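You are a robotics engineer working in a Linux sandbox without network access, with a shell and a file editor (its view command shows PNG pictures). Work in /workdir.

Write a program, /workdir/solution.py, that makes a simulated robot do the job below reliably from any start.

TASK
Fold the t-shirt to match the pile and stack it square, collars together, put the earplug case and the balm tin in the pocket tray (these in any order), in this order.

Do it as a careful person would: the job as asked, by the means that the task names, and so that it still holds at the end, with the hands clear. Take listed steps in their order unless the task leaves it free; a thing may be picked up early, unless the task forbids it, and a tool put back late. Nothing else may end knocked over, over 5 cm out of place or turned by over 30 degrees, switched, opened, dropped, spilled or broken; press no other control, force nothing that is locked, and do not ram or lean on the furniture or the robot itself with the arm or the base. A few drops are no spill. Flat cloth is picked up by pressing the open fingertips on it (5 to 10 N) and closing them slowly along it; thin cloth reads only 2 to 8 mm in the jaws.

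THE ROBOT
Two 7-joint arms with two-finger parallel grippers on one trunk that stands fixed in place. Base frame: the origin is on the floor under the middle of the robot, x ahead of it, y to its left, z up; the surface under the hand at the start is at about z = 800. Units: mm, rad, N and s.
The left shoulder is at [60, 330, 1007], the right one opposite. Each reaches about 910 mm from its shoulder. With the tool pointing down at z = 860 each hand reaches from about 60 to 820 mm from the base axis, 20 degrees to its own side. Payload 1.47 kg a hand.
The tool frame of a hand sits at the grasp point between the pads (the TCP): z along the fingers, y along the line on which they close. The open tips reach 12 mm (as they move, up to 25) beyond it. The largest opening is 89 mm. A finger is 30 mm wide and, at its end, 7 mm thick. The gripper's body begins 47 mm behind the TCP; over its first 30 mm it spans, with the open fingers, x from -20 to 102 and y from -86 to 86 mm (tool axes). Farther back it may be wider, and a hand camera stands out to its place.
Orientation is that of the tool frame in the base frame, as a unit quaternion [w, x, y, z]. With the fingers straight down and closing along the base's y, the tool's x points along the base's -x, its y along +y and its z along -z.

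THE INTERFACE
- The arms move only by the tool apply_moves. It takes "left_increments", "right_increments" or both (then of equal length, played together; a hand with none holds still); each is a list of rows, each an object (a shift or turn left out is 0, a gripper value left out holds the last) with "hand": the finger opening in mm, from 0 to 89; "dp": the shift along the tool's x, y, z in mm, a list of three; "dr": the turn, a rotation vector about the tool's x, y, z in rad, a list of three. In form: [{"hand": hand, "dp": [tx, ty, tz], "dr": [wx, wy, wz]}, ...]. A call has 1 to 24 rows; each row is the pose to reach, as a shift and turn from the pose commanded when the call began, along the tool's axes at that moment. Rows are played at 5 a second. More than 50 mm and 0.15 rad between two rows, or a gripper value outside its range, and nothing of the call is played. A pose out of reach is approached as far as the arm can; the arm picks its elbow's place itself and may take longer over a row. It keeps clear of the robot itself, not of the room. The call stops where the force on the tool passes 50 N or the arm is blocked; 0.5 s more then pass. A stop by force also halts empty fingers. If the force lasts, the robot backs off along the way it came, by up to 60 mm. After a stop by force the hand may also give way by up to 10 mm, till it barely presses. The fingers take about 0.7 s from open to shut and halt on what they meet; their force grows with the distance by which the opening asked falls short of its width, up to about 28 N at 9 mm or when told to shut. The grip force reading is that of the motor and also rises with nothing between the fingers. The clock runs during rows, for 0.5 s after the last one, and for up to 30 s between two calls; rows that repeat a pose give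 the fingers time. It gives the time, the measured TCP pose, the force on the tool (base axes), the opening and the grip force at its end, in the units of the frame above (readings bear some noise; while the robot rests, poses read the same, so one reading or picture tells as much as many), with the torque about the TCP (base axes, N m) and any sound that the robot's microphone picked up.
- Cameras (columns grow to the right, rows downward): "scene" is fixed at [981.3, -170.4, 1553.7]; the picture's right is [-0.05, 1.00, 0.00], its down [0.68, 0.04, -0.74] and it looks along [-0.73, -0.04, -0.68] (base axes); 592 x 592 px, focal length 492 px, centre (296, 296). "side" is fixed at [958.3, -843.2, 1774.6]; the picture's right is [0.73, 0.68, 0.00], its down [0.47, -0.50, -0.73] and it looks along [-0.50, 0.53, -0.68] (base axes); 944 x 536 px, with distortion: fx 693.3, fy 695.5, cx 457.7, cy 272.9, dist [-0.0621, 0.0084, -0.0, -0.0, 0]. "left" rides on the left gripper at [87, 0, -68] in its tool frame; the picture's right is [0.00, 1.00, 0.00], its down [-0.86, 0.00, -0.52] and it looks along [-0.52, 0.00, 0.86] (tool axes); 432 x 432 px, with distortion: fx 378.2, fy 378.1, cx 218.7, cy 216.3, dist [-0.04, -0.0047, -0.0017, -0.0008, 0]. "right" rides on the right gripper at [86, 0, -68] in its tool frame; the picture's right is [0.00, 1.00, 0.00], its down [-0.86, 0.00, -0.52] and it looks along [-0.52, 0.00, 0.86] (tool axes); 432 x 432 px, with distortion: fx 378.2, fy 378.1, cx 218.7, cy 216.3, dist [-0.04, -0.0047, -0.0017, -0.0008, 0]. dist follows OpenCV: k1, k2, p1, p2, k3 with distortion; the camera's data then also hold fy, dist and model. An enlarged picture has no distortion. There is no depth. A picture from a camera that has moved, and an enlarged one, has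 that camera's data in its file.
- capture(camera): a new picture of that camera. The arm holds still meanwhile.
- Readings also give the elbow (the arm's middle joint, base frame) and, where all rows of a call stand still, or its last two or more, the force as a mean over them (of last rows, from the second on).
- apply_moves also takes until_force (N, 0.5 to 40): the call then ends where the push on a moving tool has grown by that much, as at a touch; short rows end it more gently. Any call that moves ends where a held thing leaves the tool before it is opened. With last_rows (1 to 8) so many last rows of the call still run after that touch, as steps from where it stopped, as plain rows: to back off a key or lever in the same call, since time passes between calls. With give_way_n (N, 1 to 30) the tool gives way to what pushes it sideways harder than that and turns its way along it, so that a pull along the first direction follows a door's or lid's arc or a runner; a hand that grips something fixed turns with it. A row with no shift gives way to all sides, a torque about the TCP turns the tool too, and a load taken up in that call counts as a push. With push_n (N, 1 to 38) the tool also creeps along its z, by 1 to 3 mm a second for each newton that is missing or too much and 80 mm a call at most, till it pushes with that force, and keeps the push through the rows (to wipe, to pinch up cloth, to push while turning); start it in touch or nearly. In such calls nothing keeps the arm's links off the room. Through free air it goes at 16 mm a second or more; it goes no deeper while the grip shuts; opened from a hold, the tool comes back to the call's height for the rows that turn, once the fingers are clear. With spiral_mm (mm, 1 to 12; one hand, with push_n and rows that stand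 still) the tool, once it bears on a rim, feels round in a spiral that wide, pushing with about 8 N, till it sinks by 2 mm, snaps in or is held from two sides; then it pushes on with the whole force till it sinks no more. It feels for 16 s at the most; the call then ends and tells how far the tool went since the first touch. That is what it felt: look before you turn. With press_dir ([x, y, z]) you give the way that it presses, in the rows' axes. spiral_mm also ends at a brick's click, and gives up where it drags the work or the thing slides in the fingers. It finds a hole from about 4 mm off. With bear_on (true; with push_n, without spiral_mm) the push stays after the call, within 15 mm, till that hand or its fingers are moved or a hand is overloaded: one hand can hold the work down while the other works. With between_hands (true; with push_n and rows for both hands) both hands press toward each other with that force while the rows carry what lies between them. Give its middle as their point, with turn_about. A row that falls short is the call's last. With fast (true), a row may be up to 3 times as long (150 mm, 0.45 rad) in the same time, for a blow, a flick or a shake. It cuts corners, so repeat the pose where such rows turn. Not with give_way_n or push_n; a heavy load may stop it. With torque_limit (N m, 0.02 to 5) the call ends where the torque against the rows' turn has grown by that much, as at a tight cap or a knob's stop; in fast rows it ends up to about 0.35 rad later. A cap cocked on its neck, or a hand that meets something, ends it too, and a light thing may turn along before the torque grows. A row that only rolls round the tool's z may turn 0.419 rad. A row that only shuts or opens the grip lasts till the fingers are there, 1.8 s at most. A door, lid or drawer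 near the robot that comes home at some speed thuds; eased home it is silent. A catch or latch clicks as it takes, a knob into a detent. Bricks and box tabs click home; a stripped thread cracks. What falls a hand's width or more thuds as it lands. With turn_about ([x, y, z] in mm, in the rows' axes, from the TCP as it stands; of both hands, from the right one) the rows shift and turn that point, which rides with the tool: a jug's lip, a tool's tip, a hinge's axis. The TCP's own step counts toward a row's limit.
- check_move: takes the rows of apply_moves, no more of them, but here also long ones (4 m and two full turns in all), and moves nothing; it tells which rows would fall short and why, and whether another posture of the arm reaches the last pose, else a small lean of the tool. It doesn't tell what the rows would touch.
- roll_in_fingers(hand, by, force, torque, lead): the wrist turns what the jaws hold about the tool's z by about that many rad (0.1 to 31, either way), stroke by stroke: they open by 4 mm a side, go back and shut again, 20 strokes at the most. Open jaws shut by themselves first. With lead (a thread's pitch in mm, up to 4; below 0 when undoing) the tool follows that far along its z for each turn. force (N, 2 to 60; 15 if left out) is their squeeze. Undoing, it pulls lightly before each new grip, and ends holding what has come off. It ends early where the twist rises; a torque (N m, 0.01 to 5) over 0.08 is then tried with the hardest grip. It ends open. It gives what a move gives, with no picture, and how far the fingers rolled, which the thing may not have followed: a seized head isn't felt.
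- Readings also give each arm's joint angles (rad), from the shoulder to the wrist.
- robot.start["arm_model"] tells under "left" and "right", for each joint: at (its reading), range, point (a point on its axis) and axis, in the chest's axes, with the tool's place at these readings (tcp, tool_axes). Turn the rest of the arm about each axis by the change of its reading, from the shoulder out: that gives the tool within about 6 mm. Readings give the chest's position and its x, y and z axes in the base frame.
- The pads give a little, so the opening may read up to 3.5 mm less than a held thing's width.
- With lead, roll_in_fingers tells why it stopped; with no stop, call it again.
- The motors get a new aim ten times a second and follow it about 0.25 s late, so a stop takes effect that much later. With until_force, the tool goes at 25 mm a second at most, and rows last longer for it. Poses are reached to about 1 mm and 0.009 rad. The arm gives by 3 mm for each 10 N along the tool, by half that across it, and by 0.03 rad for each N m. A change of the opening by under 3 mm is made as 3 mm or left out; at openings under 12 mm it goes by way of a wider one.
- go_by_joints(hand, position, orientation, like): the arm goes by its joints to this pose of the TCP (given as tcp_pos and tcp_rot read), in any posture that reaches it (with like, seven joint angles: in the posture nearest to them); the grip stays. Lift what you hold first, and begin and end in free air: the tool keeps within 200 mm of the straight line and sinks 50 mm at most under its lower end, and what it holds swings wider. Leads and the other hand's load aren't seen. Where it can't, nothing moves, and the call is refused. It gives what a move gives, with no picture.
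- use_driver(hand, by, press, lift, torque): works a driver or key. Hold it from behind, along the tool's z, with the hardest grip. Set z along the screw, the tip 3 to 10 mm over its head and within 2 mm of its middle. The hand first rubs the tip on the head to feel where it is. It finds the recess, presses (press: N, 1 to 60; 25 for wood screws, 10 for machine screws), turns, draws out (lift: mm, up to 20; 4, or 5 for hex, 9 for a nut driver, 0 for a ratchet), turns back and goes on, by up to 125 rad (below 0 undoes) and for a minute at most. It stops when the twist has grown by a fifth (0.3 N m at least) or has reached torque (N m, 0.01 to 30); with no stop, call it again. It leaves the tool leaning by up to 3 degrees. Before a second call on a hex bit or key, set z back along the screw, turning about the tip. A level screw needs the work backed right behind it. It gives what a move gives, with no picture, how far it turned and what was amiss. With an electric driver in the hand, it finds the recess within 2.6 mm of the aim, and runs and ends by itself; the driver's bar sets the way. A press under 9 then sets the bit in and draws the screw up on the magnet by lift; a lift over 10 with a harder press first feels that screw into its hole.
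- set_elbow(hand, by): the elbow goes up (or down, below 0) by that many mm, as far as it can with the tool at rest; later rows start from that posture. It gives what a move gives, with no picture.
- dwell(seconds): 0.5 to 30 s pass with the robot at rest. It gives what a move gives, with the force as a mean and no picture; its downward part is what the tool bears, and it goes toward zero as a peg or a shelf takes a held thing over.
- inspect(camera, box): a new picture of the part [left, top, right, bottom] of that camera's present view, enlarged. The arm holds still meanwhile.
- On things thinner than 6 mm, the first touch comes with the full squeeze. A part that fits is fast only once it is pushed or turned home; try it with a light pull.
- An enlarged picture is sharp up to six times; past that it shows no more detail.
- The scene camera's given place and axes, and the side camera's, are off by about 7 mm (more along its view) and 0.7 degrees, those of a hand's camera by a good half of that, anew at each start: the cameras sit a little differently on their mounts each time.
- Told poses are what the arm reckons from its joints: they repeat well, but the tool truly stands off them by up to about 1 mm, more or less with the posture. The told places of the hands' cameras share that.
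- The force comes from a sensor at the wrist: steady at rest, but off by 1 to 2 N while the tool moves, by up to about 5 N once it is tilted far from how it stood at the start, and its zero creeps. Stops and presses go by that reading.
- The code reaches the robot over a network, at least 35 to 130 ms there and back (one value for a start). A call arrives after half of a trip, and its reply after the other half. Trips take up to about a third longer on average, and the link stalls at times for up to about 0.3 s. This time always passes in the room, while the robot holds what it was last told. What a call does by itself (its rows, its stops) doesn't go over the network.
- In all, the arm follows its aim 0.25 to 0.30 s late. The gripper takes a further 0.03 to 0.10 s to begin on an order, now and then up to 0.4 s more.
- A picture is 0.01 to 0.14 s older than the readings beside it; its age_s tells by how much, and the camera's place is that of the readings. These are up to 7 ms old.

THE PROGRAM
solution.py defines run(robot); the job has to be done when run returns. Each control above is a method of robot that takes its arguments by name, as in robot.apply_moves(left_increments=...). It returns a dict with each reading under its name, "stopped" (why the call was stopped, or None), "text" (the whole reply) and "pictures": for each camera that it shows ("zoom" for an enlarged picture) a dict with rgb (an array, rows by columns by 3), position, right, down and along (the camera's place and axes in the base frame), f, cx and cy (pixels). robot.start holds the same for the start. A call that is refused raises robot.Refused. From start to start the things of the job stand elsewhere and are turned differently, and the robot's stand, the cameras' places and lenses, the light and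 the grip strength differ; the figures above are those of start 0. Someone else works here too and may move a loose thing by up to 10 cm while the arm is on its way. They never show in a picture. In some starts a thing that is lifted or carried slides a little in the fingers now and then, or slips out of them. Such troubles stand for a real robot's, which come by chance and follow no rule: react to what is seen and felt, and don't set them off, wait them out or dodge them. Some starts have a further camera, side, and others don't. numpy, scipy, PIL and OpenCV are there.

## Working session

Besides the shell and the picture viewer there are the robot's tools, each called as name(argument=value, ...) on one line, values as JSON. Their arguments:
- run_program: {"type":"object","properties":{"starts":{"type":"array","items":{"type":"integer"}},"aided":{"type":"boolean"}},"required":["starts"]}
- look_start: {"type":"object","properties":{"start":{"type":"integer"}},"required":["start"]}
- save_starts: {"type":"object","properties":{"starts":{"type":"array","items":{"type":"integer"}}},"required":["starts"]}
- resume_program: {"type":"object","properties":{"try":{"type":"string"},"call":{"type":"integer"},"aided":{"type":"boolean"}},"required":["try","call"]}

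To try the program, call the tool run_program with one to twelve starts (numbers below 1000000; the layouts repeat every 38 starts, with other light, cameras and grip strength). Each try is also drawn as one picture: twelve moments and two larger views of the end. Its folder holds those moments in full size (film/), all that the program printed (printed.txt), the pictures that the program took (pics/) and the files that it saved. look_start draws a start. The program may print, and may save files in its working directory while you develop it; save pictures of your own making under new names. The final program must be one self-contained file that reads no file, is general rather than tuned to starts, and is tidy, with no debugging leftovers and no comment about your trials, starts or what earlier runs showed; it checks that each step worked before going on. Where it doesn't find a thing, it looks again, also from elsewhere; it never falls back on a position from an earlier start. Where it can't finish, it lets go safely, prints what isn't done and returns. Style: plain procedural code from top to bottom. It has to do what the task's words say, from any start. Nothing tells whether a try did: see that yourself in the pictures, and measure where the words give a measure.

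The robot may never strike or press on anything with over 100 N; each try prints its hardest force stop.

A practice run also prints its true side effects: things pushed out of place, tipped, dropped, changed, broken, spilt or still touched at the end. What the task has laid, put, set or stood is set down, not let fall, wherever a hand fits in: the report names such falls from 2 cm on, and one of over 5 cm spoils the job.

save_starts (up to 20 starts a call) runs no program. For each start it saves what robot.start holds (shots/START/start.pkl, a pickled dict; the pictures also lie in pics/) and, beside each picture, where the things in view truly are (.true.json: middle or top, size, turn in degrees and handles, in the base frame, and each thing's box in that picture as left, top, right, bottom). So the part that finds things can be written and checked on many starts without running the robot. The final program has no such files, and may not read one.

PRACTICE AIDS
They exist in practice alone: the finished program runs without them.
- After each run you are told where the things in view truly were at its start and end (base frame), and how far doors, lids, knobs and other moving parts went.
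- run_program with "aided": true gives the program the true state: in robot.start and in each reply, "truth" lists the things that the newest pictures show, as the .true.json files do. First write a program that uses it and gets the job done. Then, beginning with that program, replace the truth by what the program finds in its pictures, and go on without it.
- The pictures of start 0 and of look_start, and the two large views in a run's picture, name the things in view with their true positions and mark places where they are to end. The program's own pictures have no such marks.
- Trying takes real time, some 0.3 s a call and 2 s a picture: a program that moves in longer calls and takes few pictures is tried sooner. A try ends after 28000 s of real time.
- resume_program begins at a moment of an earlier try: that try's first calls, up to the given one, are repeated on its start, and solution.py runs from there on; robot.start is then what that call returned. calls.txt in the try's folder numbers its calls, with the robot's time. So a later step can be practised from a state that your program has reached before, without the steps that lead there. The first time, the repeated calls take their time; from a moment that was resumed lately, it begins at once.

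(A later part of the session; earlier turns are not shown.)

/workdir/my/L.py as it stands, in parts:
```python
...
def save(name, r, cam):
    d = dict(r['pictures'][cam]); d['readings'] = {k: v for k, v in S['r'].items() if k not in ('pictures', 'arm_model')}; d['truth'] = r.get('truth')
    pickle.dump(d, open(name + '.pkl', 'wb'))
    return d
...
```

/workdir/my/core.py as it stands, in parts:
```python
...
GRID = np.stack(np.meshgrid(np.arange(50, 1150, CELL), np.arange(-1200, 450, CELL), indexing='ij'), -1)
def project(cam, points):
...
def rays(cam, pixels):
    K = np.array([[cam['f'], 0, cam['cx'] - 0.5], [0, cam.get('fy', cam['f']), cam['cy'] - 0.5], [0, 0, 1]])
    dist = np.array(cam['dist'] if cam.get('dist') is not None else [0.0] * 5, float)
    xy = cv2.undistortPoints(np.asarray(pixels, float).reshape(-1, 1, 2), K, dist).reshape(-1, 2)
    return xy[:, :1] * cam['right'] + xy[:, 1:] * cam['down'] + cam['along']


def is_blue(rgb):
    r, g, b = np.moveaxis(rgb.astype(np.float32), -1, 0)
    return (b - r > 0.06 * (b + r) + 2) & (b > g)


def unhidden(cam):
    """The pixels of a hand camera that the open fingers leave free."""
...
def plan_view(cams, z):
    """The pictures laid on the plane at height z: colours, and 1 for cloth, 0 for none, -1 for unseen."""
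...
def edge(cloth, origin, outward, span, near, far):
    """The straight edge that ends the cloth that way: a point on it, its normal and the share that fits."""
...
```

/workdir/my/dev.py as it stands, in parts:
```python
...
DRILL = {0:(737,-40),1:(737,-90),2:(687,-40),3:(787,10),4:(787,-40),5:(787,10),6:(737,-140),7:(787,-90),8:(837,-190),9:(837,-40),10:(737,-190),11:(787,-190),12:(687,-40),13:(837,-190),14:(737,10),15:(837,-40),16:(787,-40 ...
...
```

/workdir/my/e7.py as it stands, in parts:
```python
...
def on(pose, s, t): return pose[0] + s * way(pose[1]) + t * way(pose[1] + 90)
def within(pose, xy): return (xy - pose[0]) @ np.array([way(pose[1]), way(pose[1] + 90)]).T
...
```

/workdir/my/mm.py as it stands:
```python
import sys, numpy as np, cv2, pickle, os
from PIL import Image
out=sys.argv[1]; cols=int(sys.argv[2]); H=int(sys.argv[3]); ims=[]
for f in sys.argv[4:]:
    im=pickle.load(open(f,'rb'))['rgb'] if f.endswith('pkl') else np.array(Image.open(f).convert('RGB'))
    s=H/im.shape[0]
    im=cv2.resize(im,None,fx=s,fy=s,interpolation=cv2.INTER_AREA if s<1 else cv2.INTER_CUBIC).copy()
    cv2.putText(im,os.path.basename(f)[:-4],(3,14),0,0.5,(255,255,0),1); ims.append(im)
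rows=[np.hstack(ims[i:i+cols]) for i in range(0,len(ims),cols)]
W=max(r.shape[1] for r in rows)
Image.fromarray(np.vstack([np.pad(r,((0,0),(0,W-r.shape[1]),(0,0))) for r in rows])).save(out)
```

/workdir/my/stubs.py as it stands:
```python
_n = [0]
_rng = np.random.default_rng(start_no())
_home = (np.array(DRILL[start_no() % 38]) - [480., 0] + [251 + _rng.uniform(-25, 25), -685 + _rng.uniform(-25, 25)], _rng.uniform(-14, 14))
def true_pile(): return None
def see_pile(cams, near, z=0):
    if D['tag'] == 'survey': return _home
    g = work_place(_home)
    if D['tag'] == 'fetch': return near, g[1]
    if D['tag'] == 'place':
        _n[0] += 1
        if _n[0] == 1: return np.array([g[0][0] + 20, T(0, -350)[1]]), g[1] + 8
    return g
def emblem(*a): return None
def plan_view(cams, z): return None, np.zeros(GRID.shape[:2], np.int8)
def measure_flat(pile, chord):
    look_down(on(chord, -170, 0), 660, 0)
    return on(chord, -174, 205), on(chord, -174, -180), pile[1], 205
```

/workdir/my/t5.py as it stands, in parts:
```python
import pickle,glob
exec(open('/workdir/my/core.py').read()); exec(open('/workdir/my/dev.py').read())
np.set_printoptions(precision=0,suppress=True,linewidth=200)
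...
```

View /tmp/a.png

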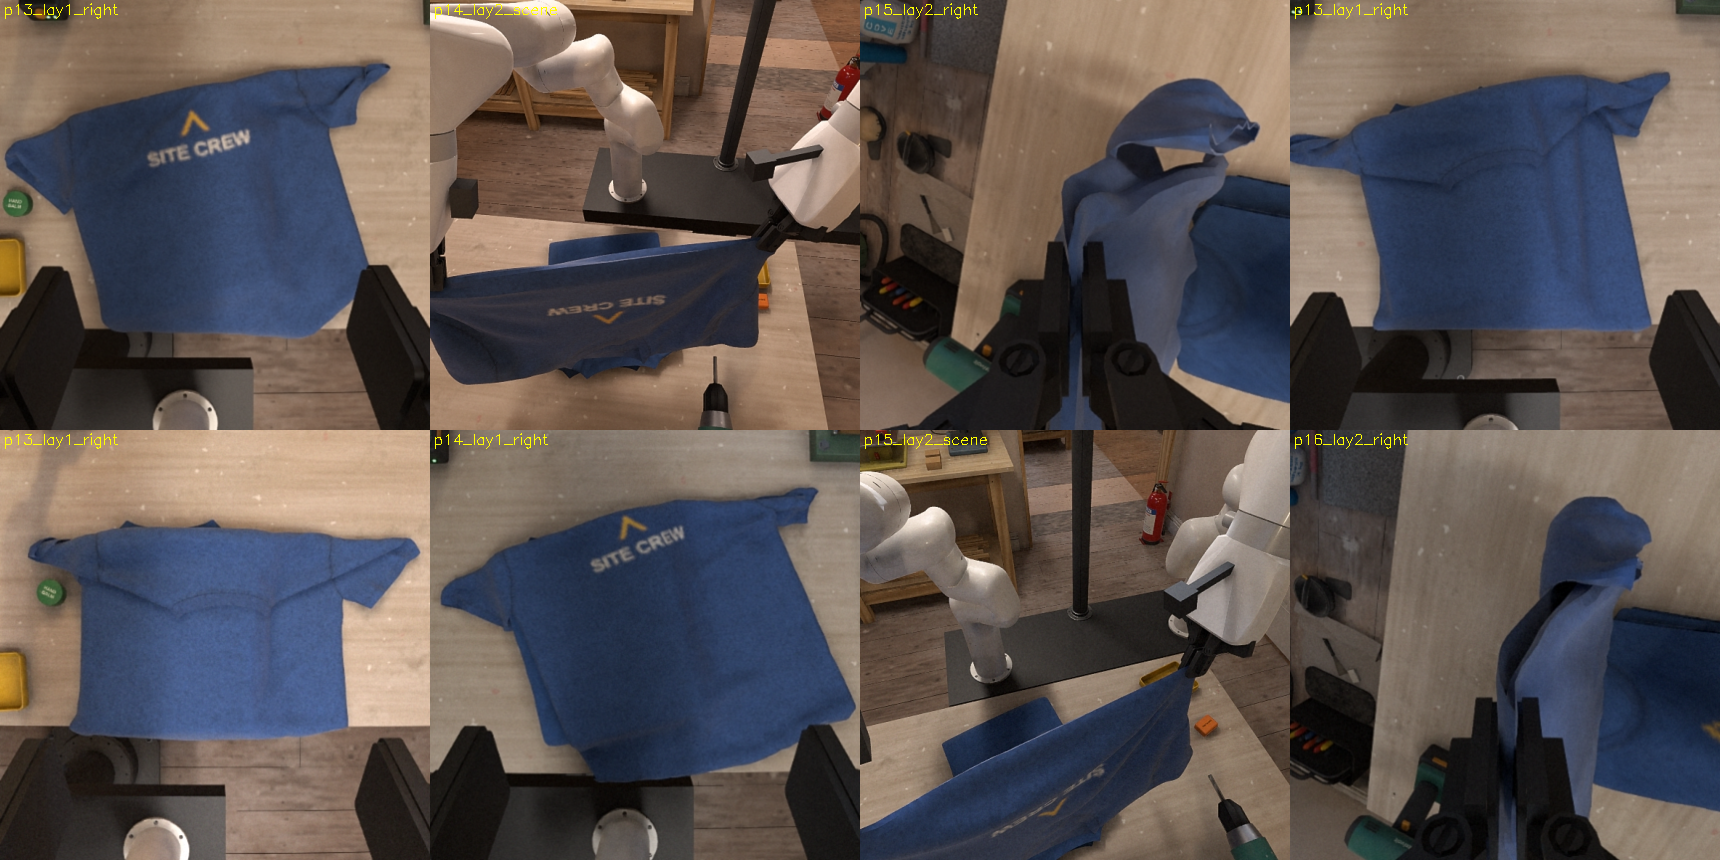

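```bash
cd /workdir; python3 my/mm.py /tmp/a.png 3 560 runs/015_start77/p12* runs/015_start77/p16* runs/015_start77/p17* runs/015_start81/p12* runs/015_start103/p13* runs/015_start103/p18* ; cat my/mock.py | head -150
```

```text
import warnings; warnings.simplefilter('ignore')
import sys, os, pickle, numpy as np, cv2, shutil
from scipy.spatial.transform import Rotation
src=open(sys.argv[1]).read()
F={}; exec(open('/workdir/my/arm.py').read(),F)
X=np.array([75,75,72,56,40,53,46,45,51,27,73,52,37,20,16,-23,30.])
def one(k):
    G={}; d=f'/tmp/mock/m_start{k}'; shutil.rmtree(d,ignore_errors=True); os.makedirs(d); os.chdir(d); exec(src,G)
    st=pickle.load(open(f'/workdir/shots/{k%38}/start.pkl','rb')); S=G['S']; way=G['way']; F['load_arms'](st)
    o=np.array(G['DRILL'][k%38])-[480.,0]
    ik=F['ik']
    class R:
        class Refused(Exception): pass
        def __init__(s):
            s.start=st; s.t=0; s.pose={}; s.gap={'left':89,'right':89}; s.q={}; s.worst={}; s.floor=806
            for h in ('left','right'):
                q=st[h+'_tcp_rot']; s.pose[h]=(np.array(st[h+'_tcp_pos']),Rotation.from_quat([*q[1:],q[0]]).as_matrix()); s.q[h]=np.array(st[h+'_joint angles'])
        def reply(s,stop=None):
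            r={'time':s.t,'stopped':stop,'text':''}
            for h,(p,Rm) in s.pose.items():
                q=Rotation.from_matrix(Rm).as_quat(); low=(p+Rm[:,2]*G['tip'](s.gap[h]))[2]-15*abs(Rm[2,0])
                floor=848 if G['D'].get('tag','')[:4] in ('tuck','regr') or (h=='left' and G['D'].get('tag')=='lay2') else 806
                r.update({h+'_tcp_pos':p.tolist(),h+'_tcp_rot':[q[3],*q[:3]],h+'_force':[0,0,max(0,floor-low)*3],h+'_finger_gap':max(s.gap[h],4),h+'_grip_force':0,h+'_joint angles':s.q[h].tolist()})
            return r
        def warn(s,key,v,msg):
            key=(G['D'].get('tag'),key)
            if key not in s.worst or v>s.worst[key][0]: s.worst[key]=(v,msg)
        def check(s):
            fr={h:F['frames'](h,s.q[h]) for h in s.q}; H={}
            for h,(p,Rm) in s.pose.items():
                x=G['stretch'](h,p,Rm)
                if x>640: s.warn('reach '+h,x,'%.0f at %s'%(x,p.round()))
                er=np.linalg.norm(fr[h]['T']-p)
                if er>9: s.warn('err '+h,er,'%.0f at %s'%(er,p.round()))
                lim=F['S']['arm'][h]['limits']; m=np.minimum(s.q[h]-lim[:,0],lim[:,1]-s.q[h])
                if m.min()<0.05: s.warn('limit '+h,-m.min(),'j%d %.2f at %s'%(m.argmin()+1,s.q[h][m.argmin()],p.round()))
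                w=45+s.gap[h]/2; loc=[[a,b,c] for a in (-20,20) for b in (-w,0,w) for c in (-47,-77,-110)]+[[a,b,c] for a in (50,102) for b in (-25,25) for c in (-55,-85,-115)]+[[a,b,c] for a in (-45,45) for b in (-45,45) for c in (-160,-210,-260)]+[[0,0,0],[0,0,20]]
                P=p+np.array(loc)@Rm.T; H[h]=P
                u=P[:,0]-o[0]; v=P[:,1]-o[1]; rad=np.where(u<480,4,35)
                dd=np.hypot(np.hypot(v,P[:,2]-1007)-rad,np.maximum(430-u,0)); dd=np.minimum(dd,np.sqrt(np.maximum(545-u,0)**2+np.maximum(abs(v)-38,0)**2+np.maximum(P[:,2]-1000,0)**2))
                if dd.min()<40: s.warn('drill '+h,-dd.min(),'%.0f at %s'%(dd.min(),p.round()))
                if P[:-2,2].min()<830: s.warn('table '+h,-P[:-2,2].min(),'%.0f at %s'%(P[:-2,2].min(),p.round()))
                C,r=F['caps'](fr[h],X); low=(C[3:7,:,2].min(1)-r[3:7]).min()
                if low<860: s.warn('link low '+h,-low,'%.0f at %s'%(low,p.round()))
                own=F['clear'](fr[h],fr[h],X)[6:,:2].min()
                if own<25: s.warn('own base '+h,-own,'%.0f at %s'%(own,p.round()))
            D=F['clear'](fr['left'],fr['right'],X); i,j=np.unravel_index(D.argmin(),D.shape)
            if D.min()<35: s.warn('arms',-D.min(),'%.0f %s-%s at %s %s q %s'%(D.min(),F['NAMES'][i],F['NAMES'][j],s.pose['left'][0].round(),s.pose['right'][0].round(),s.q['right'].round(1).tolist()))
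            hh=np.linalg.norm(H['left'][:,None]-H['right'][None],axis=-1).min()
            if hh<50: s.warn('hands',-hh,'%.0f at %s %s'%(hh,s.pose['left'][0].round(),s.pose['right'][0].round()))
        def apply_moves(s,**kw):
            base=dict(s.pose); n=0; stop=None
            for i in range(max(len(v) for k,v in kw.items() if k.endswith('increments'))):
                for h in ('left','right'):
                    if h+'_increments' not in kw: continue
                    rows=kw[h+'_increments']; assert len(rows)<=24; r=rows[i]; p0,R0=base[h]
                    p=p0+R0@r['dp']; Rm=R0@Rotation.from_rotvec(r['dr']).as_matrix()
                    assert np.linalg.norm(p-s.pose[h][0])<=50 and G['angle_between'](Rm,s.pose[h][1])<=0.15
                    s.pose[h]=(p,Rm); s.gap[h]=r.get('hand',s.gap[h]); assert 0<=s.gap[h]<=89
                    s.q[h]=ik(h,s.q[h],p,Rm,4)
                s.t+=0.2; s.check()
                if 'until_force' in kw and np.linalg.norm(s.pose['left'][0]-s.pose['right'][0])>(708 if G['D']['tag']=='spread' else 414): stop='touch'; break
            s.t+=0.6; return s.reply(stop)
        def go_by_joints(s,hand,position,orientation,like=None):
            s.pose[hand]=(np.array(position),Rotation.from_quat([*orientation[1:],orientation[0]]).as_matrix()); s.q[hand]=ik(hand,np.array(like),*s.pose[hand],20); s.t+=3; s.check(); return s.reply()
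        def dwell(s,seconds): s.t+=seconds; return s.reply()
        def capture(s,camera):
            cam=dict(st['pictures'][camera]); T={'name':'blue crew t-shirt','centre':[o[0]+200,o[1]-450,845],'neck':[0,0,0],'lies_open':0,'top_z':943}
            m=s.pose['right'][0]; T['own_corners']=[(m+[3,87,-385]).tolist()]*4
            if G['D'].get('tag')=='layB': T['own_corners']=[[m[0]+60,m[1],802]]*4
            if camera in s.pose:
                p,Rm=s.pose[camera]; cam.update(position=p+Rm@[87,0,-68],right=Rm@[0,1,0],down=Rm@[-.857,0,-.515],along=Rm@[-.515,0,.857])
                cam['rgb']=np.full((432,432,3),(170,140,110),np.uint8)
            return {'pictures':{camera:cam},'truth':[T],'stopped':None,'text':''}
    r=R()
    exec(open('/workdir/my/stubs.py').read(),G)
    try: G['run'](r)
    except SystemExit: pass
    L=open('log.txt').read()
    print(k,G['DRILL'][k%38],'t=%.0f'%r.t,L[L.index('home'):].split('\n')[0] if 'home' in L else '',*[f'\n   {a} {b[1]}' for a,b in r.worst.items()], L[L.index('Traceback'):] if 'Traceback' in L else '', L[L.index('TROUBLE'):][:100] if 'TROUBLE' in L else '',flush=True)
for k in sys.argv[2:]: one(int(k))
```

View /tmp/a.png

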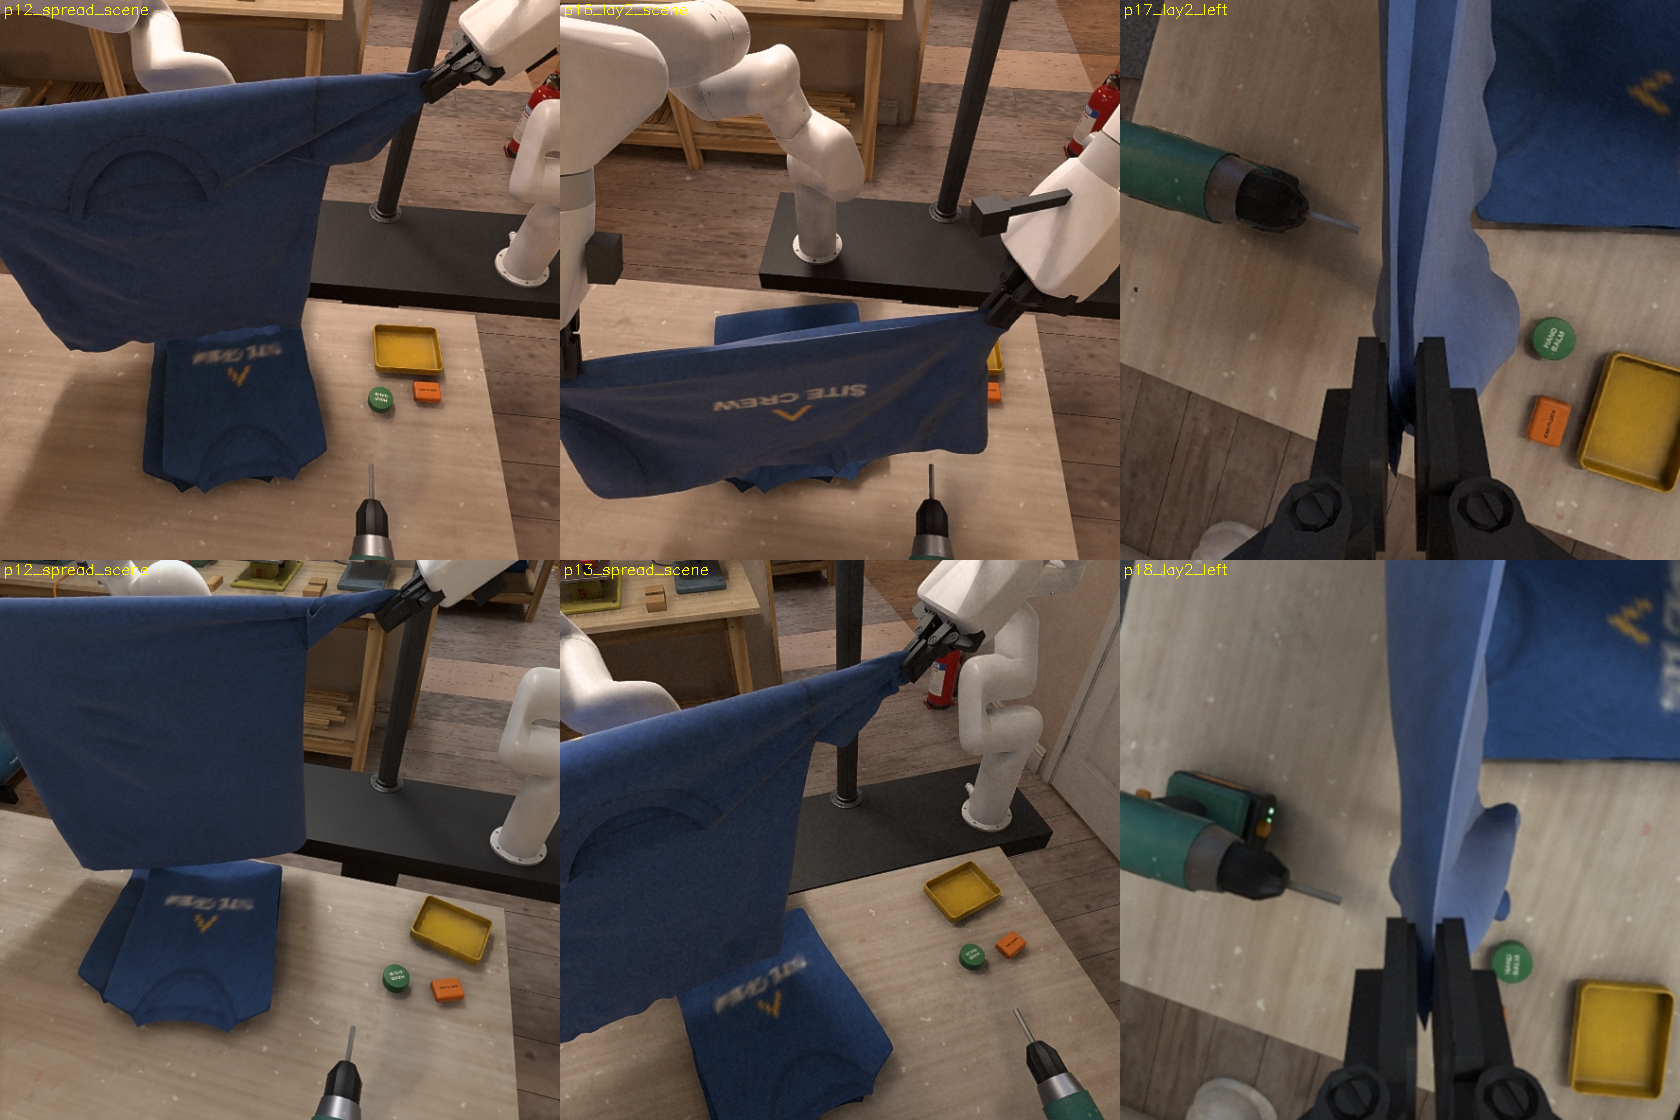

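```bash
cd /workdir; cat > /tmp/t.py <<'E'
import pickle,glob,sys
for f in sorted(glob.glob('runs/015_start77/p1[4-8]*')+glob.glob('runs/015_start103/p1[5-9]*')):
    c=pickle.load(open(f,'rb'))
    print(f)
    for t in c['truth'] or []:
        if 'shirt' in t['name'] or 'fold' in t['name']: print('   ',{k:v for k,v in t.items() if k in('name','centre','own_corners','neck','lies_open','top_z','yaw','size')})
E
python3 /tmp/t.py; cat runs/015_start77/printed.txt | tail -20; cat my/stubs.py
```

```text
runs/015_start103/p15_lay2_scene.pkl
    {'name': 'blue crew t-shirt', 'centre': [612.0, -266.0, 1071.0], 'top_z': 1252.0, 'own_corners': [[509.0, -81.0, 944.0], [649.0, -496.0, 960.0], [657.0, -528.0, 989.0], [534.0, -32.0, 970.0]], 'lies_open': 0.11, 'neck': [618.0, -266.0, 873.0]}
runs/015_start103/p16_lay2_right.pkl
    {'name': 'blue crew t-shirt', 'centre': [612.0, -266.0, 1071.0], 'top_z': 1252.0, 'own_corners': [[509.0, -80.0, 944.0], [650.0, -496.0, 960.0], [657.0, -529.0, 989.0], [534.0, -33.0, 970.0]], 'lies_open': 0.11, 'neck': [618.0, -266.0, 873.0]}
runs/015_start103/p17_lay2_scene.pkl
    {'name': 'blue crew t-shirt', 'centre': [612.0, -267.0, 1071.0], 'top_z': 1252.0, 'own_corners': [[509.0, -80.0, 944.0], [650.0, -496.0, 961.0], [657.0, -530.0, 989.0], [536.0, -36.0, 969.0]], 'lies_open': 0.11, 'neck': [617.0, -267.0, 873.0]}
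runs/015_start103/p18_lay2_left.pkl
    {'name': 'blue crew t-shirt', 'centre': [612.0, -267.0, 1071.0], 'top_z': 1252.0, 'own_corners': [[508.0, -81.0, 944.0], [650.0, -496.0, 961.0], [657.0, -530.0, 989.0], [536.0, -36.0, 969.0]], 'lies_open': 0.11, 'neck': [617.0, -266.0, 873.0]}
runs/015_start103/p19_lay2_right.pkl
    {'name': 'blue crew t-shirt', 'centre': [611.0, -267.0, 1071.0], 'top_z': 1252.0, 'own_corners': [[507.0, -81.0, 944.0], [650.0, -496.0, 961.0], [657.0, -530.0, 989.0], [535.0, -36.0, 969.0]], 'lies_open': 0.11, 'neck': [617.0, -266.0, 873.0]}
runs/015_start77/p14_lay2_scene.pkl
    {'name': 'blue crew t-shirt', 'centre': [647.0, -277.0, 1085.0], 'top_z': 1254.0, 'own_corners': [[549.0, -78.0, 943.0], [675.0, -487.0, 943.0], [673.0, -539.0, 1018.0], [575.0, -43.0, 996.0]], 'lies_open': 0.11, 'neck': [656.0, -291.0, 894.0]}
runs/015_start77/p15_lay2_right.pkl
    {'name': 'blue crew t-shirt', 'centre': [647.0, -277.0, 1085.0], 'top_z': 1254.0, 'own_corners': [[549.0, -77.0, 943.0], [674.0, -488.0, 943.0], [671.0, -538.0, 1018.0], [575.0, -42.0, 996.0]], 'lies_open': 0.11, 'neck': [655.0, -291.0, 894.0]}
runs/015_start77/p16_lay2_scene.pkl
    {'name': 'blue crew t-shirt', 'centre': [646.0, -277.0, 1085.0], 'top_z': 1254.0, 'own_corners': [[550.0, -77.0, 942.0], [673.0, -488.0, 944.0], [670.0, -537.0, 1018.0], [576.0, -43.0, 995.0]], 'lies_open': 0.11, 'neck': [655.0, -291.0, 894.0]}
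runs/015_start77/p17_lay2_left.pkl
    {'name': 'blue crew t-shirt', 'centre': [646.0, -277.0, 1085.0], 'top_z': 1254.0, 'own_corners': [[550.0, -77.0, 942.0], [672.0, -488.0, 944.0], [670.0, -537.0, 1018.0], [576.0, -42.0, 995.0]], 'lies_open': 0.11, 'neck': [653.0, -291.0, 894.0]}
runs/015_start77/p18_lay2_right.pkl
    {'name': 'blue crew t-shirt', 'centre': [646.0, -277.0, 1085.0], 'top_z': 1254.0, 'own_corners': [[550.0, -77.0, 942.0], [673.0, -488.0, 944.0], [671.0, -539.0, 1018.0], [576.0, -43.0, 995.0]], 'lies_open': 0.11, 'neck': [654.0, -291.0, 895.0]}
_n = [0]
_rng = np.random.default_rng(start_no())
_home = (np.array(DRILL[start_no() % 38]) - [480., 0] + [251 + _rng.uniform(-25, 25), -685 + _rng.uniform(-25, 25)], _rng.uniform(-14, 14))
def true_pile(): return None
def see_pile(cams, near, z=0):
    if D['tag'] == 'survey': return _home
    g = work_place(_home)
    if D['tag'] == 'fetch': return near, g[1]
    if D['tag'] == 'place':
        _n[0] += 1
        if _n[0] == 1: return np.array([g[0][0] + 20, T(0, -350)[1]]), g[1] + 8
    return g
def emblem(*a): return None
def plan_view(cams, z): return None, np.zeros(GRID.shape[:2], np.int8)
def measure_flat(pile, chord):
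    look_down(on(chord, -170, 0), 660, 0)
    return on(chord, -174, 205), on(chord, -174, -180), pile[1], 205
```

```bash
cd /workdir; cat > /tmp/t.py <<'E'
import pickle,glob,sys,os
exec(open('my/core.py').read()); exec(open('my/dev.py').read()); exec(open('my/e7.py').read())
from PIL import Image
ims=[]
for k,f,pile in ((77,'p17_lay2_left',((234,-213),13)),(103,'p18_lay2_left',((260,-302),14))):
    c=pickle.load(open(f'runs/015_start{k}/{f}.pkl','rb')); o=np.array(DRILL[k%38])-[480.,0]; pile=(o+pile[0],pile[1])
    rgb,cloth=plan_view([c],838)
    r,g,b=np.moveaxis(rgb.astype(np.float32),-1,0)
    near=np.linalg.norm(GRID-on(pile,-21,0),axis=-1)<60
    peak=near&(r>b*1.2)&(r>60)
    print(k,peak.sum(),within(pile,GRID[peak].mean(0)))
    e=edge(cloth,on(pile,0,0),pile[1]+90,(-60,60),100,190); print(within(pile,e[0]),e[1]-90-pile[1],e[2])
    ims.append(rgb[::-1,::-1][150:520,150:500])
Image.fromarray(cv2.resize(np.hstack(ims),None,fx=2,fy=2)).save('/tmp/a.png')
E
python3 /tmp/t.py
```

```text
77 104 [-17.   6.]
[  8. 141.] 2.0978085861921727 0.8709677419354839
103 151 [-27.  10.]
[  0. 145.] 1.0510748075156755 1.0
```

View /tmp/a.png

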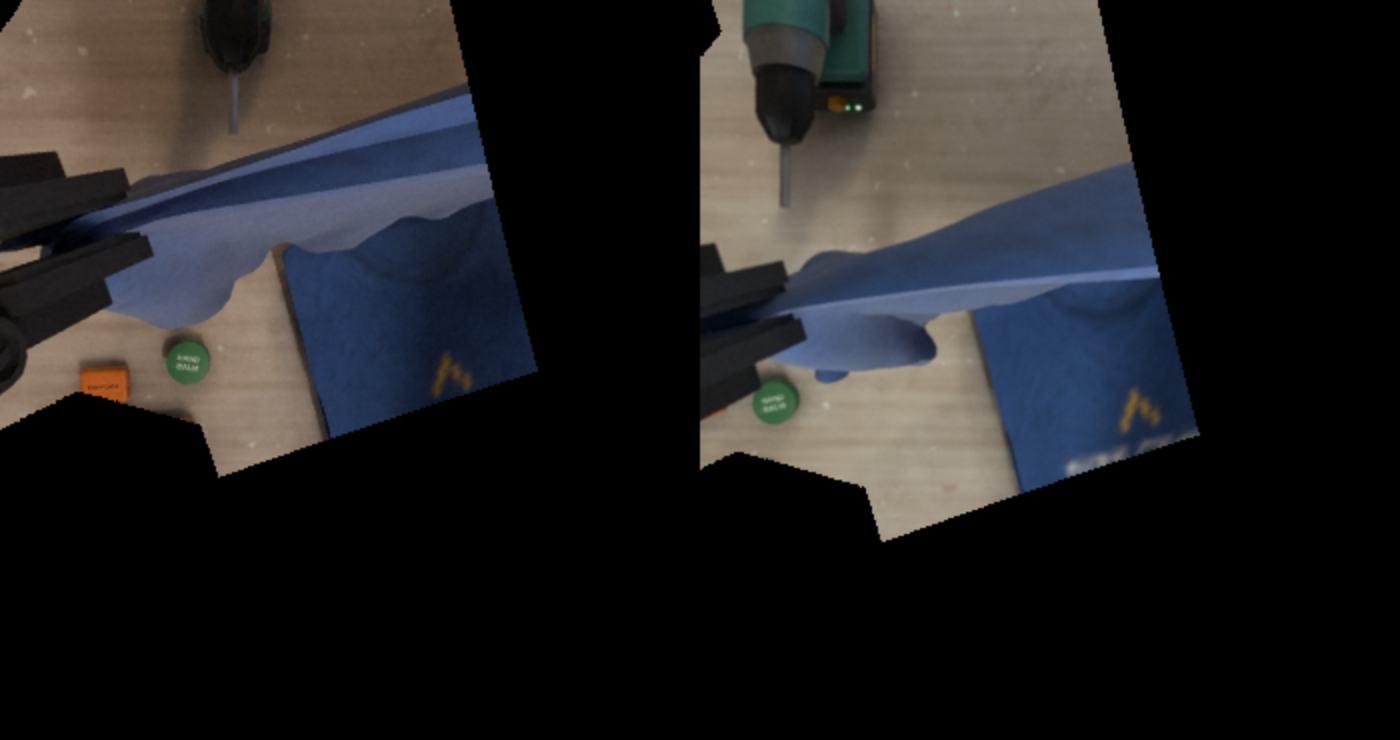

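```bash
cd /workdir; ls runs/*/p*_air_left.pkl | wc -l; ls -d runs/01[2-5]*; cat > my/airv.py <<'E'
import pickle,glob,sys,os
exec(open('/workdir/my/core.py').read())
from PIL import Image
ims=[]
for f in sys.argv[2:]:
    c=pickle.load(open(f,'rb')); im=c['rgb'].copy()
    im=np.clip(255*(im/max(np.percentile(im,97),1))**0.8,0,255).astype(np.uint8)
    t=[x for x in c['truth'] or [] if 'crew' in x['name'] and 'own_corners' in x]
    if t:
        for i,p in enumerate(t[0]['own_corners']):
            u=project(c,p); cv2.circle(im,(int(u[0]),int(u[1])),3,[(255,255,0),(0,255,255),(0,255,0),(255,0,0)][i],-1)
    cv2.putText(im,f.split('/')[-2],(3,14),0,0.5,(255,255,0),1); ims.append(im)
cols=4
while len(ims)%cols: ims.append(ims[0]*0)
Image.fromarray(np.vstack([np.hstack(ims[i:i+cols]) for i in range(0,len(ims),cols)])).save(sys.argv[1])
E
python3 my/airv.py /tmp/a.png runs/015_start{77,81,87,103}/p*_air_left.pkl; ls runs/*/p*_air_left.pkl | cut -d/ -f2 | uniq -c
```

```text
34
runs/012_start118
runs/012_start42
runs/012_start80
runs/013_start13
runs/013_start46
runs/013_start8
runs/014_start103
runs/014_start76
runs/014_start77
runs/014_start78
runs/014_start81
runs/014_start82
runs/014_start84
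runs/014_start85
runs/014_start86
runs/014_start87
runs/015_start103
runs/015_start76
runs/015_start77
runs/015_start78
runs/015_start81
runs/015_start82
runs/015_start84
runs/015_start85
runs/015_start86
runs/015_start87
      2 011_start38
      2 011_start39
      2 011_start42
      2 011_start46
      2 011_start47
      2 011_start50
      2 011_start52
      2 011_start59
      2 011_start62
      2 015_start103
      2 015_start77
      2 015_start81
      2 015_start82
      2 015_start84
      2 015_start85
      2 015_start86
      2 015_start87
```

View /tmp/a.png

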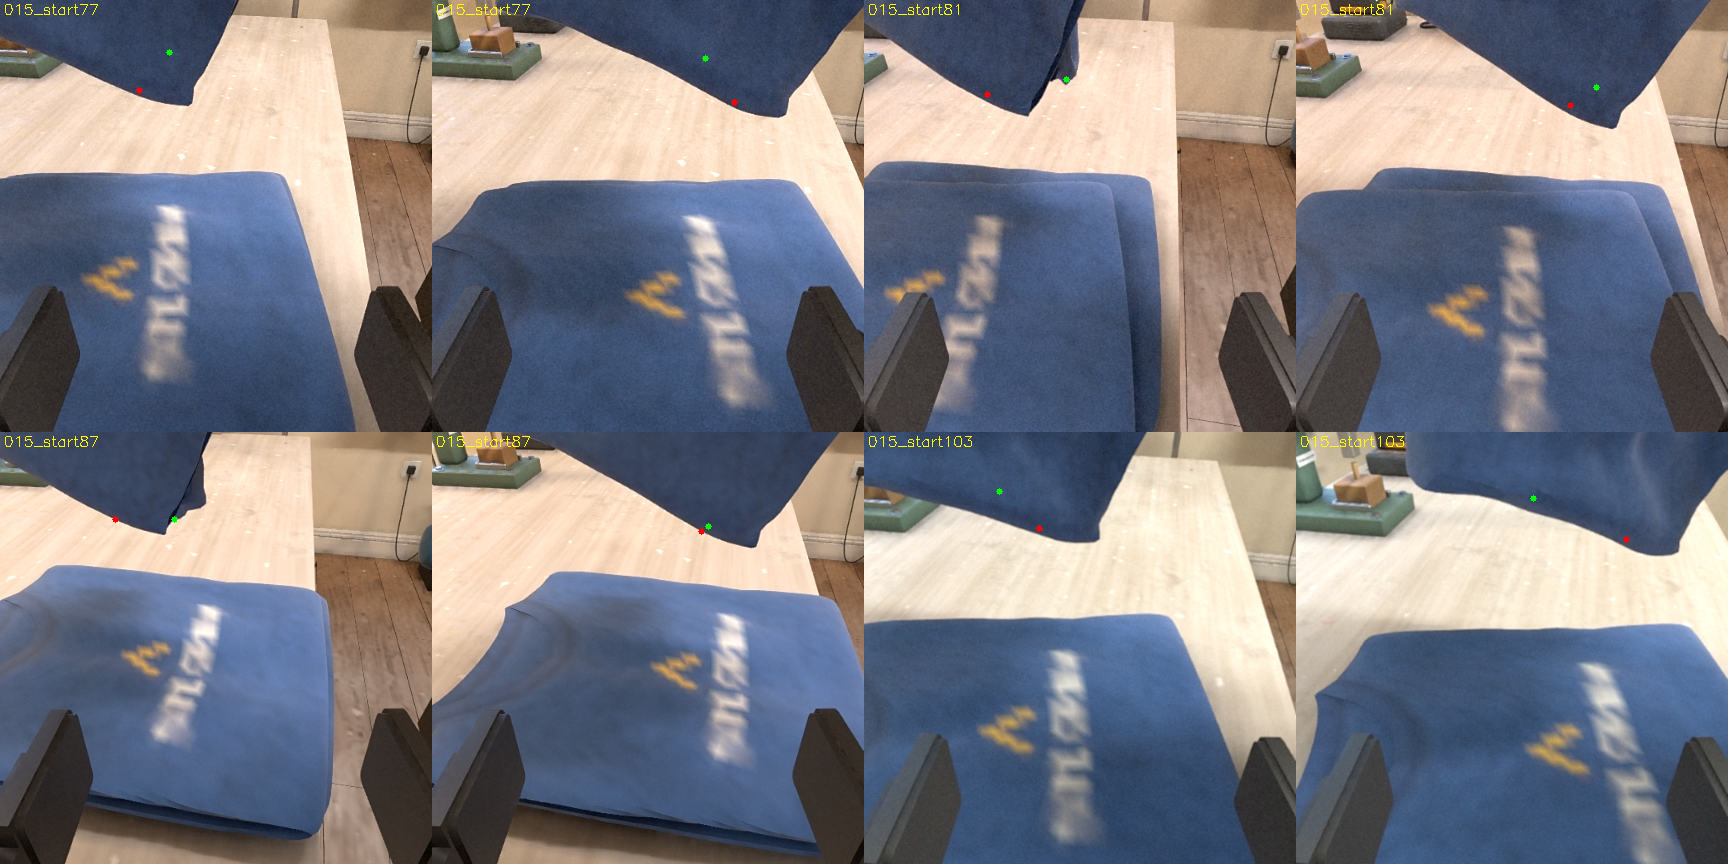

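```bash
cd /workdir; cat > /tmp/t.py <<'E'
import pickle,glob,sys,os
exec(open('my/core.py').read())
def hanging_corner(cam):
    blue = cv2.morphologyEx((is_blue(cv2.blur(cam['rgb'], (3, 3))) & (unhidden(cam) > 0)).astype(np.uint8), cv2.MORPH_OPEN, np.ones((3, 3), np.uint8))
    _, label, stats, _ = cv2.connectedComponentsWithStats(blue)
    top = label[4][label[4] > 0]
    if len(top) < 30: return None
    pixels = np.argwhere(label == np.bincount(top).argmax())[:, ::-1]
    return pixels[np.argmax(pixels @ [0.4, 1])]
def triangulate(cams,pixels):
    A,b=np.zeros((3,3)),np.zeros(3)
    for c,u in zip(cams,pixels):
        d=rays(c,u)[0]; d/=np.linalg.norm(d); P=np.eye(3)-np.outer(d,d); A+=P; b+=P@c['position']
    p=np.linalg.solve(A,b)
    return p, max(np.linalg.norm(project(c,p)-u) for c,u in zip(cams,pixels))
np.set_printoptions(precision=0,suppress=True)
for k in (77,81,87,103,82,84,85,86):
    cams=[pickle.load(open(f,'rb')) for f in sorted(glob.glob(f'runs/015_start{k}/p*_air_left.pkl'))]
    px=[hanging_corner(c) for c in cams]
    t=[x for x in cams[1]['truth'] or [] if 'own_corners' in x]
    if any(p is None for p in px): print(k,px); continue
    p,e=triangulate(cams,px); print(k,px,p,round(e,1),t and np.array(t[0]['own_corners'][3])-p)
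E
python3 /tmp/t.py; ls runs/*/p*_layB_right.pkl runs/*/p*B*_right.pkl | sort -u | cut -d/ -f2,3 | tr '\n' ' '
```

```text
77 [array([189, 103]), array([348, 115])] [ 410. -341.  964.] 0.1 [26.  9.  9.]
81 [array([163, 113]), array([318, 126])] [ 425. -336.  956.] 0.8 [26. -6.  7.]
87 [array([164, 100]), array([320, 114])] [ 426. -340.  964.] 0.5 [29.  3.  7.]
103 [array([230, 108]), array([377, 120])] [ 389. -357.  955.] 0.2 [30. 14. 12.]
82 [array([338, 428]), array([338, 428])] [ 6178.  9411. 25943.] 320594691907798.9 [ -5685.  -9768. -24818.]
84 [array([223, 115]), array([300, 115])] [ 423. -554.  856.] 3.0 [ 41. 226. 234.]
85 [array([182, 428]), array([338, 428])] [ 393. -221.  825.] 13.8 [  77. -114.  269.]
86 [array([336, 408]), array([337, 417])] [ 244. -433.  360.] 25.2 [257.  90. 724.]
011_start38/p05_layB_right.pkl 011_start39/p05_layB_right.pkl 011_start42/p05_layB_right.pkl 011_start46/p05_layB_right.pkl 011_start47/p05_layB_right.pkl 011_start50/p05_layB_right.pkl 011_start52/p05_layB_right.pkl 011_start59/p05_layB_right.pkl 011_start62/p05_layB_right.pkl 015_start103/p12_layB_right.pkl 015_start77/p11_layB_right.pkl 015_start81/p11_layB_right.pkl 015_start82/p12_layB_right.pkl 015_start84/p14_layB_right.pkl 015_start85/p13_layB_right.pkl 015_start86/p14_layB_right.pkl 015_start87/p11_layB_right.pkl 
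```

```bash
cd /workdir; for k in 38 39 42 46 47 50 52 59 62; do head -1 runs/011_start$k/log.txt; done; python3 my/airv.py /tmp/a.png runs/011_start*/p05_layB_right.pkl runs/015_start{77,103,81}/p*_layB_right.pkl
```

```text
[0 0.0] 38 {'B': 3, 'open': 60, 'arr': 1, 'over': 15, 'grip': 2, 'lift': 110}
[0 0.0] 39 {'B': 2, 'open': 60, 'arr': 1, 'over': 0, 'grip': 1, 'lift': 110}
[0 0.0] 42 {'B': 3, 'open': 45, 'arr': 1, 'over': 0, 'grip': 2, 'lift': 70}
[0 0.0] 46 {'B': 1, 'open': 60, 'arr': 1, 'over': 15, 'grip': 2, 'lift': 70}
[0 0.0] 47 {'B': 1, 'open': 60, 'arr': 2, 'th3': 80, 'over': 0, 'grip': 2, 'lift': 110}
[0 0.0] 50 {'B': 2, 'open': 45, 'arr': 2, 'th3': 60, 'over': 0, 'grip': 2, 'lift': 70}
[0 0.0] 52 {'B': 2, 'open': 60, 'arr': 2, 'th3': 60, 'over': 0, 'grip': 1, 'lift': 70}
[0 0.0] 59 {'B': 1, 'open': 45, 'arr': 2, 'th3': 80, 'over': 15, 'grip': 1, 'lift': 110}
[0 0.0] 62 {'B': 2, 'open': 45, 'arr': 1, 'over': 15, 'grip': 1, 'lift': 70}
```

View /tmp/a.png

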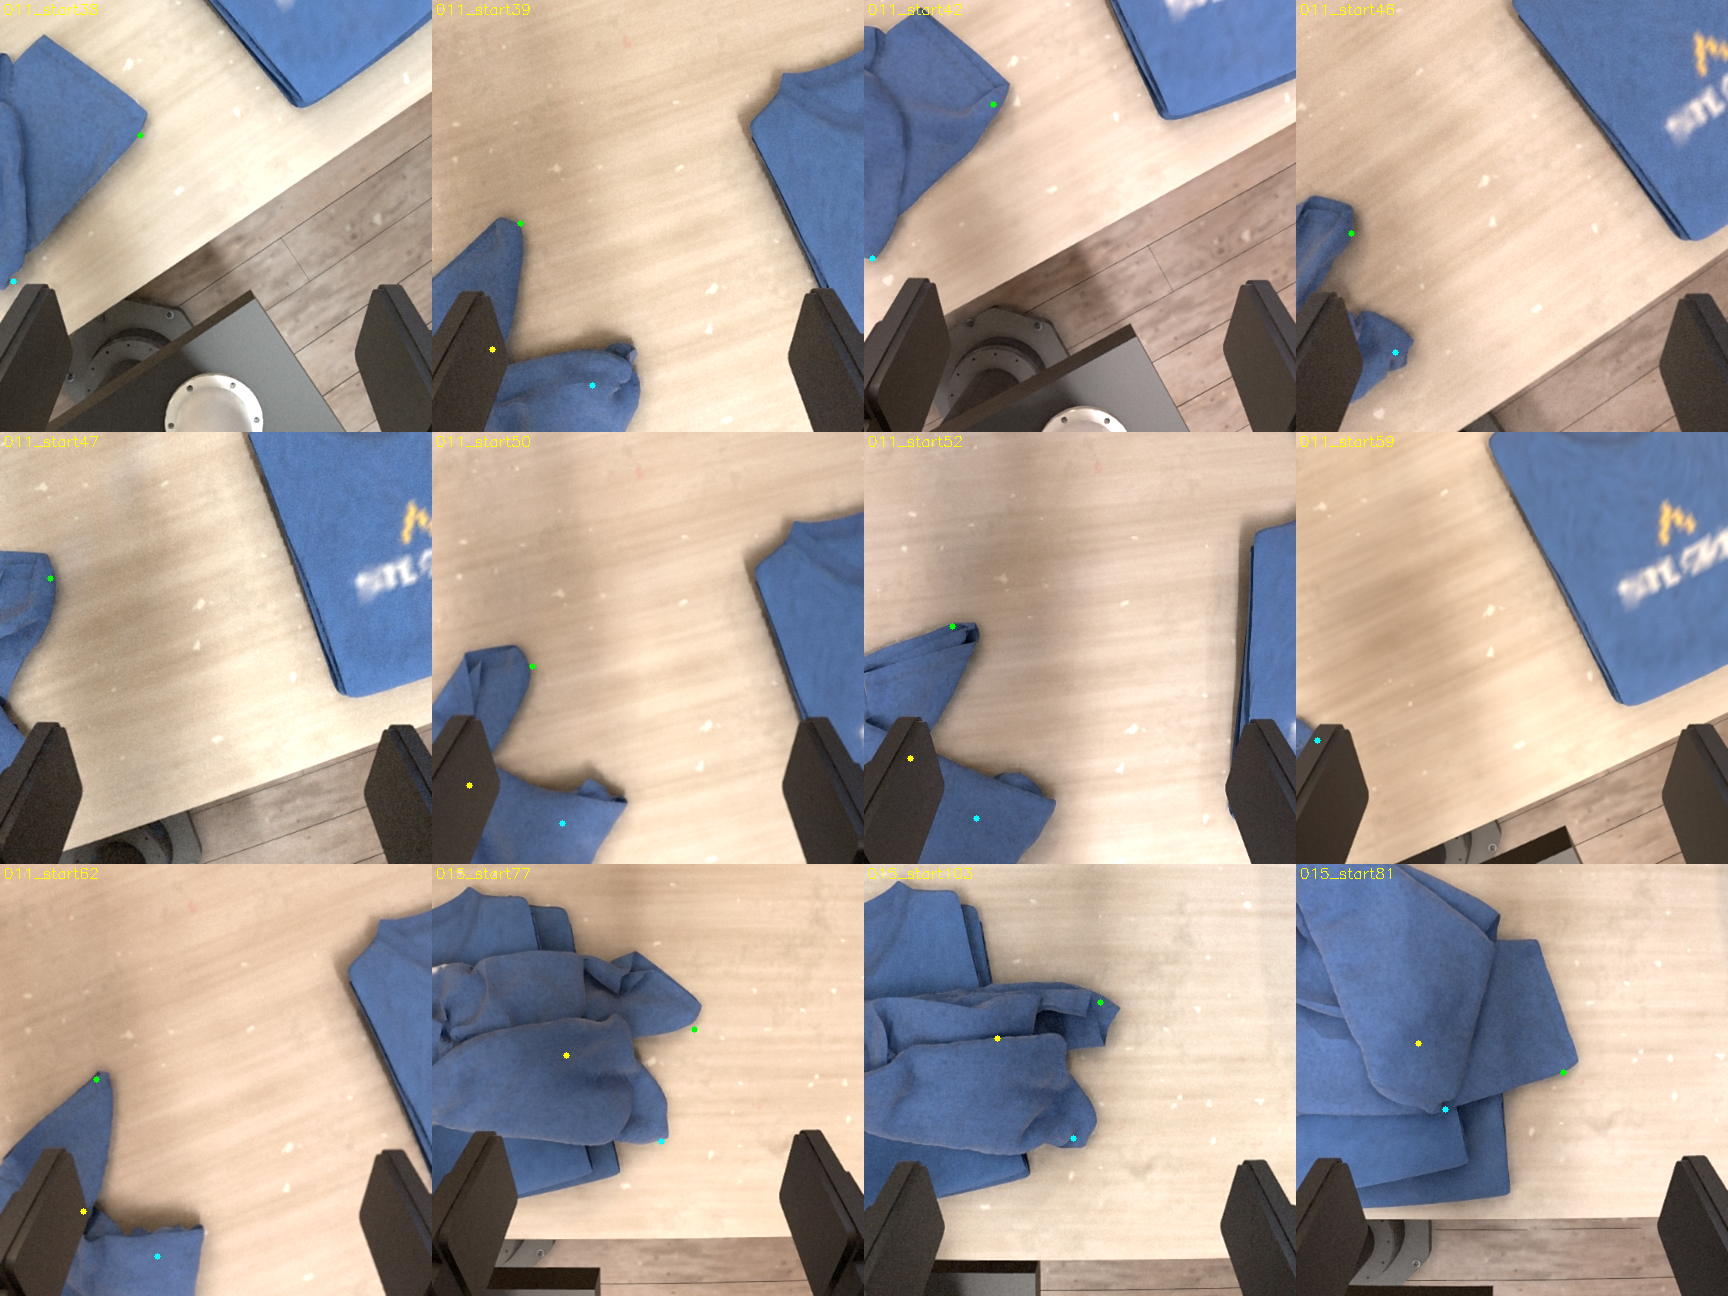

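```bash
cd /workdir; python3 my/mm.py /tmp/a.png 5 380 runs/015_start*/p01_survey_left.pkl; python3 - <<'E'
import pickle
c=pickle.load(open('/workdir/runs/015_start77/p01_survey_left.pkl','rb'))
for t in c['truth']: print(t)
E
```

```text
{'name': 'blue crew t-shirt', 'centre': [462.0, -534.0, 845.0], 'corners': [[582.0, -598.0, 804.0], [562.0, -489.0, 850.0], [361.0, -466.0, 802.0], [362.0, -628.0, 825.0]], 'top_z': 943.0, 'own_corners': [[354.0, -541.0, 808.0], [473.0, -527.0, 801.0], [358.0, -598.0, 801.0], [390.0, -473.0, 801.0]], 'lies_open': 0.12, 'neck': [589.0, -567.0, 803.0]}
{'name': 'earplug case', 'centre': [458.0, 48.0, 810.0], 'size': [50.0, 36.0, 20.0], 'yaw': -88.0, 'tilt': 0, 'foot_top_z': [800.0, 820.0]}
{'name': 'pocket tray', 'top': [370.0, 14.0, 804.0], 'size': [124.0, 94.0], 'yaw': -88.0}
{'name': 'balm tin', 'centre': [483.0, -41.0, 810.0], 'size': [46.0, 46.0, 21.0], 'yaw': -97.0, 'tilt': 0, 'foot_top_z': [800.0, 821.0]}
```

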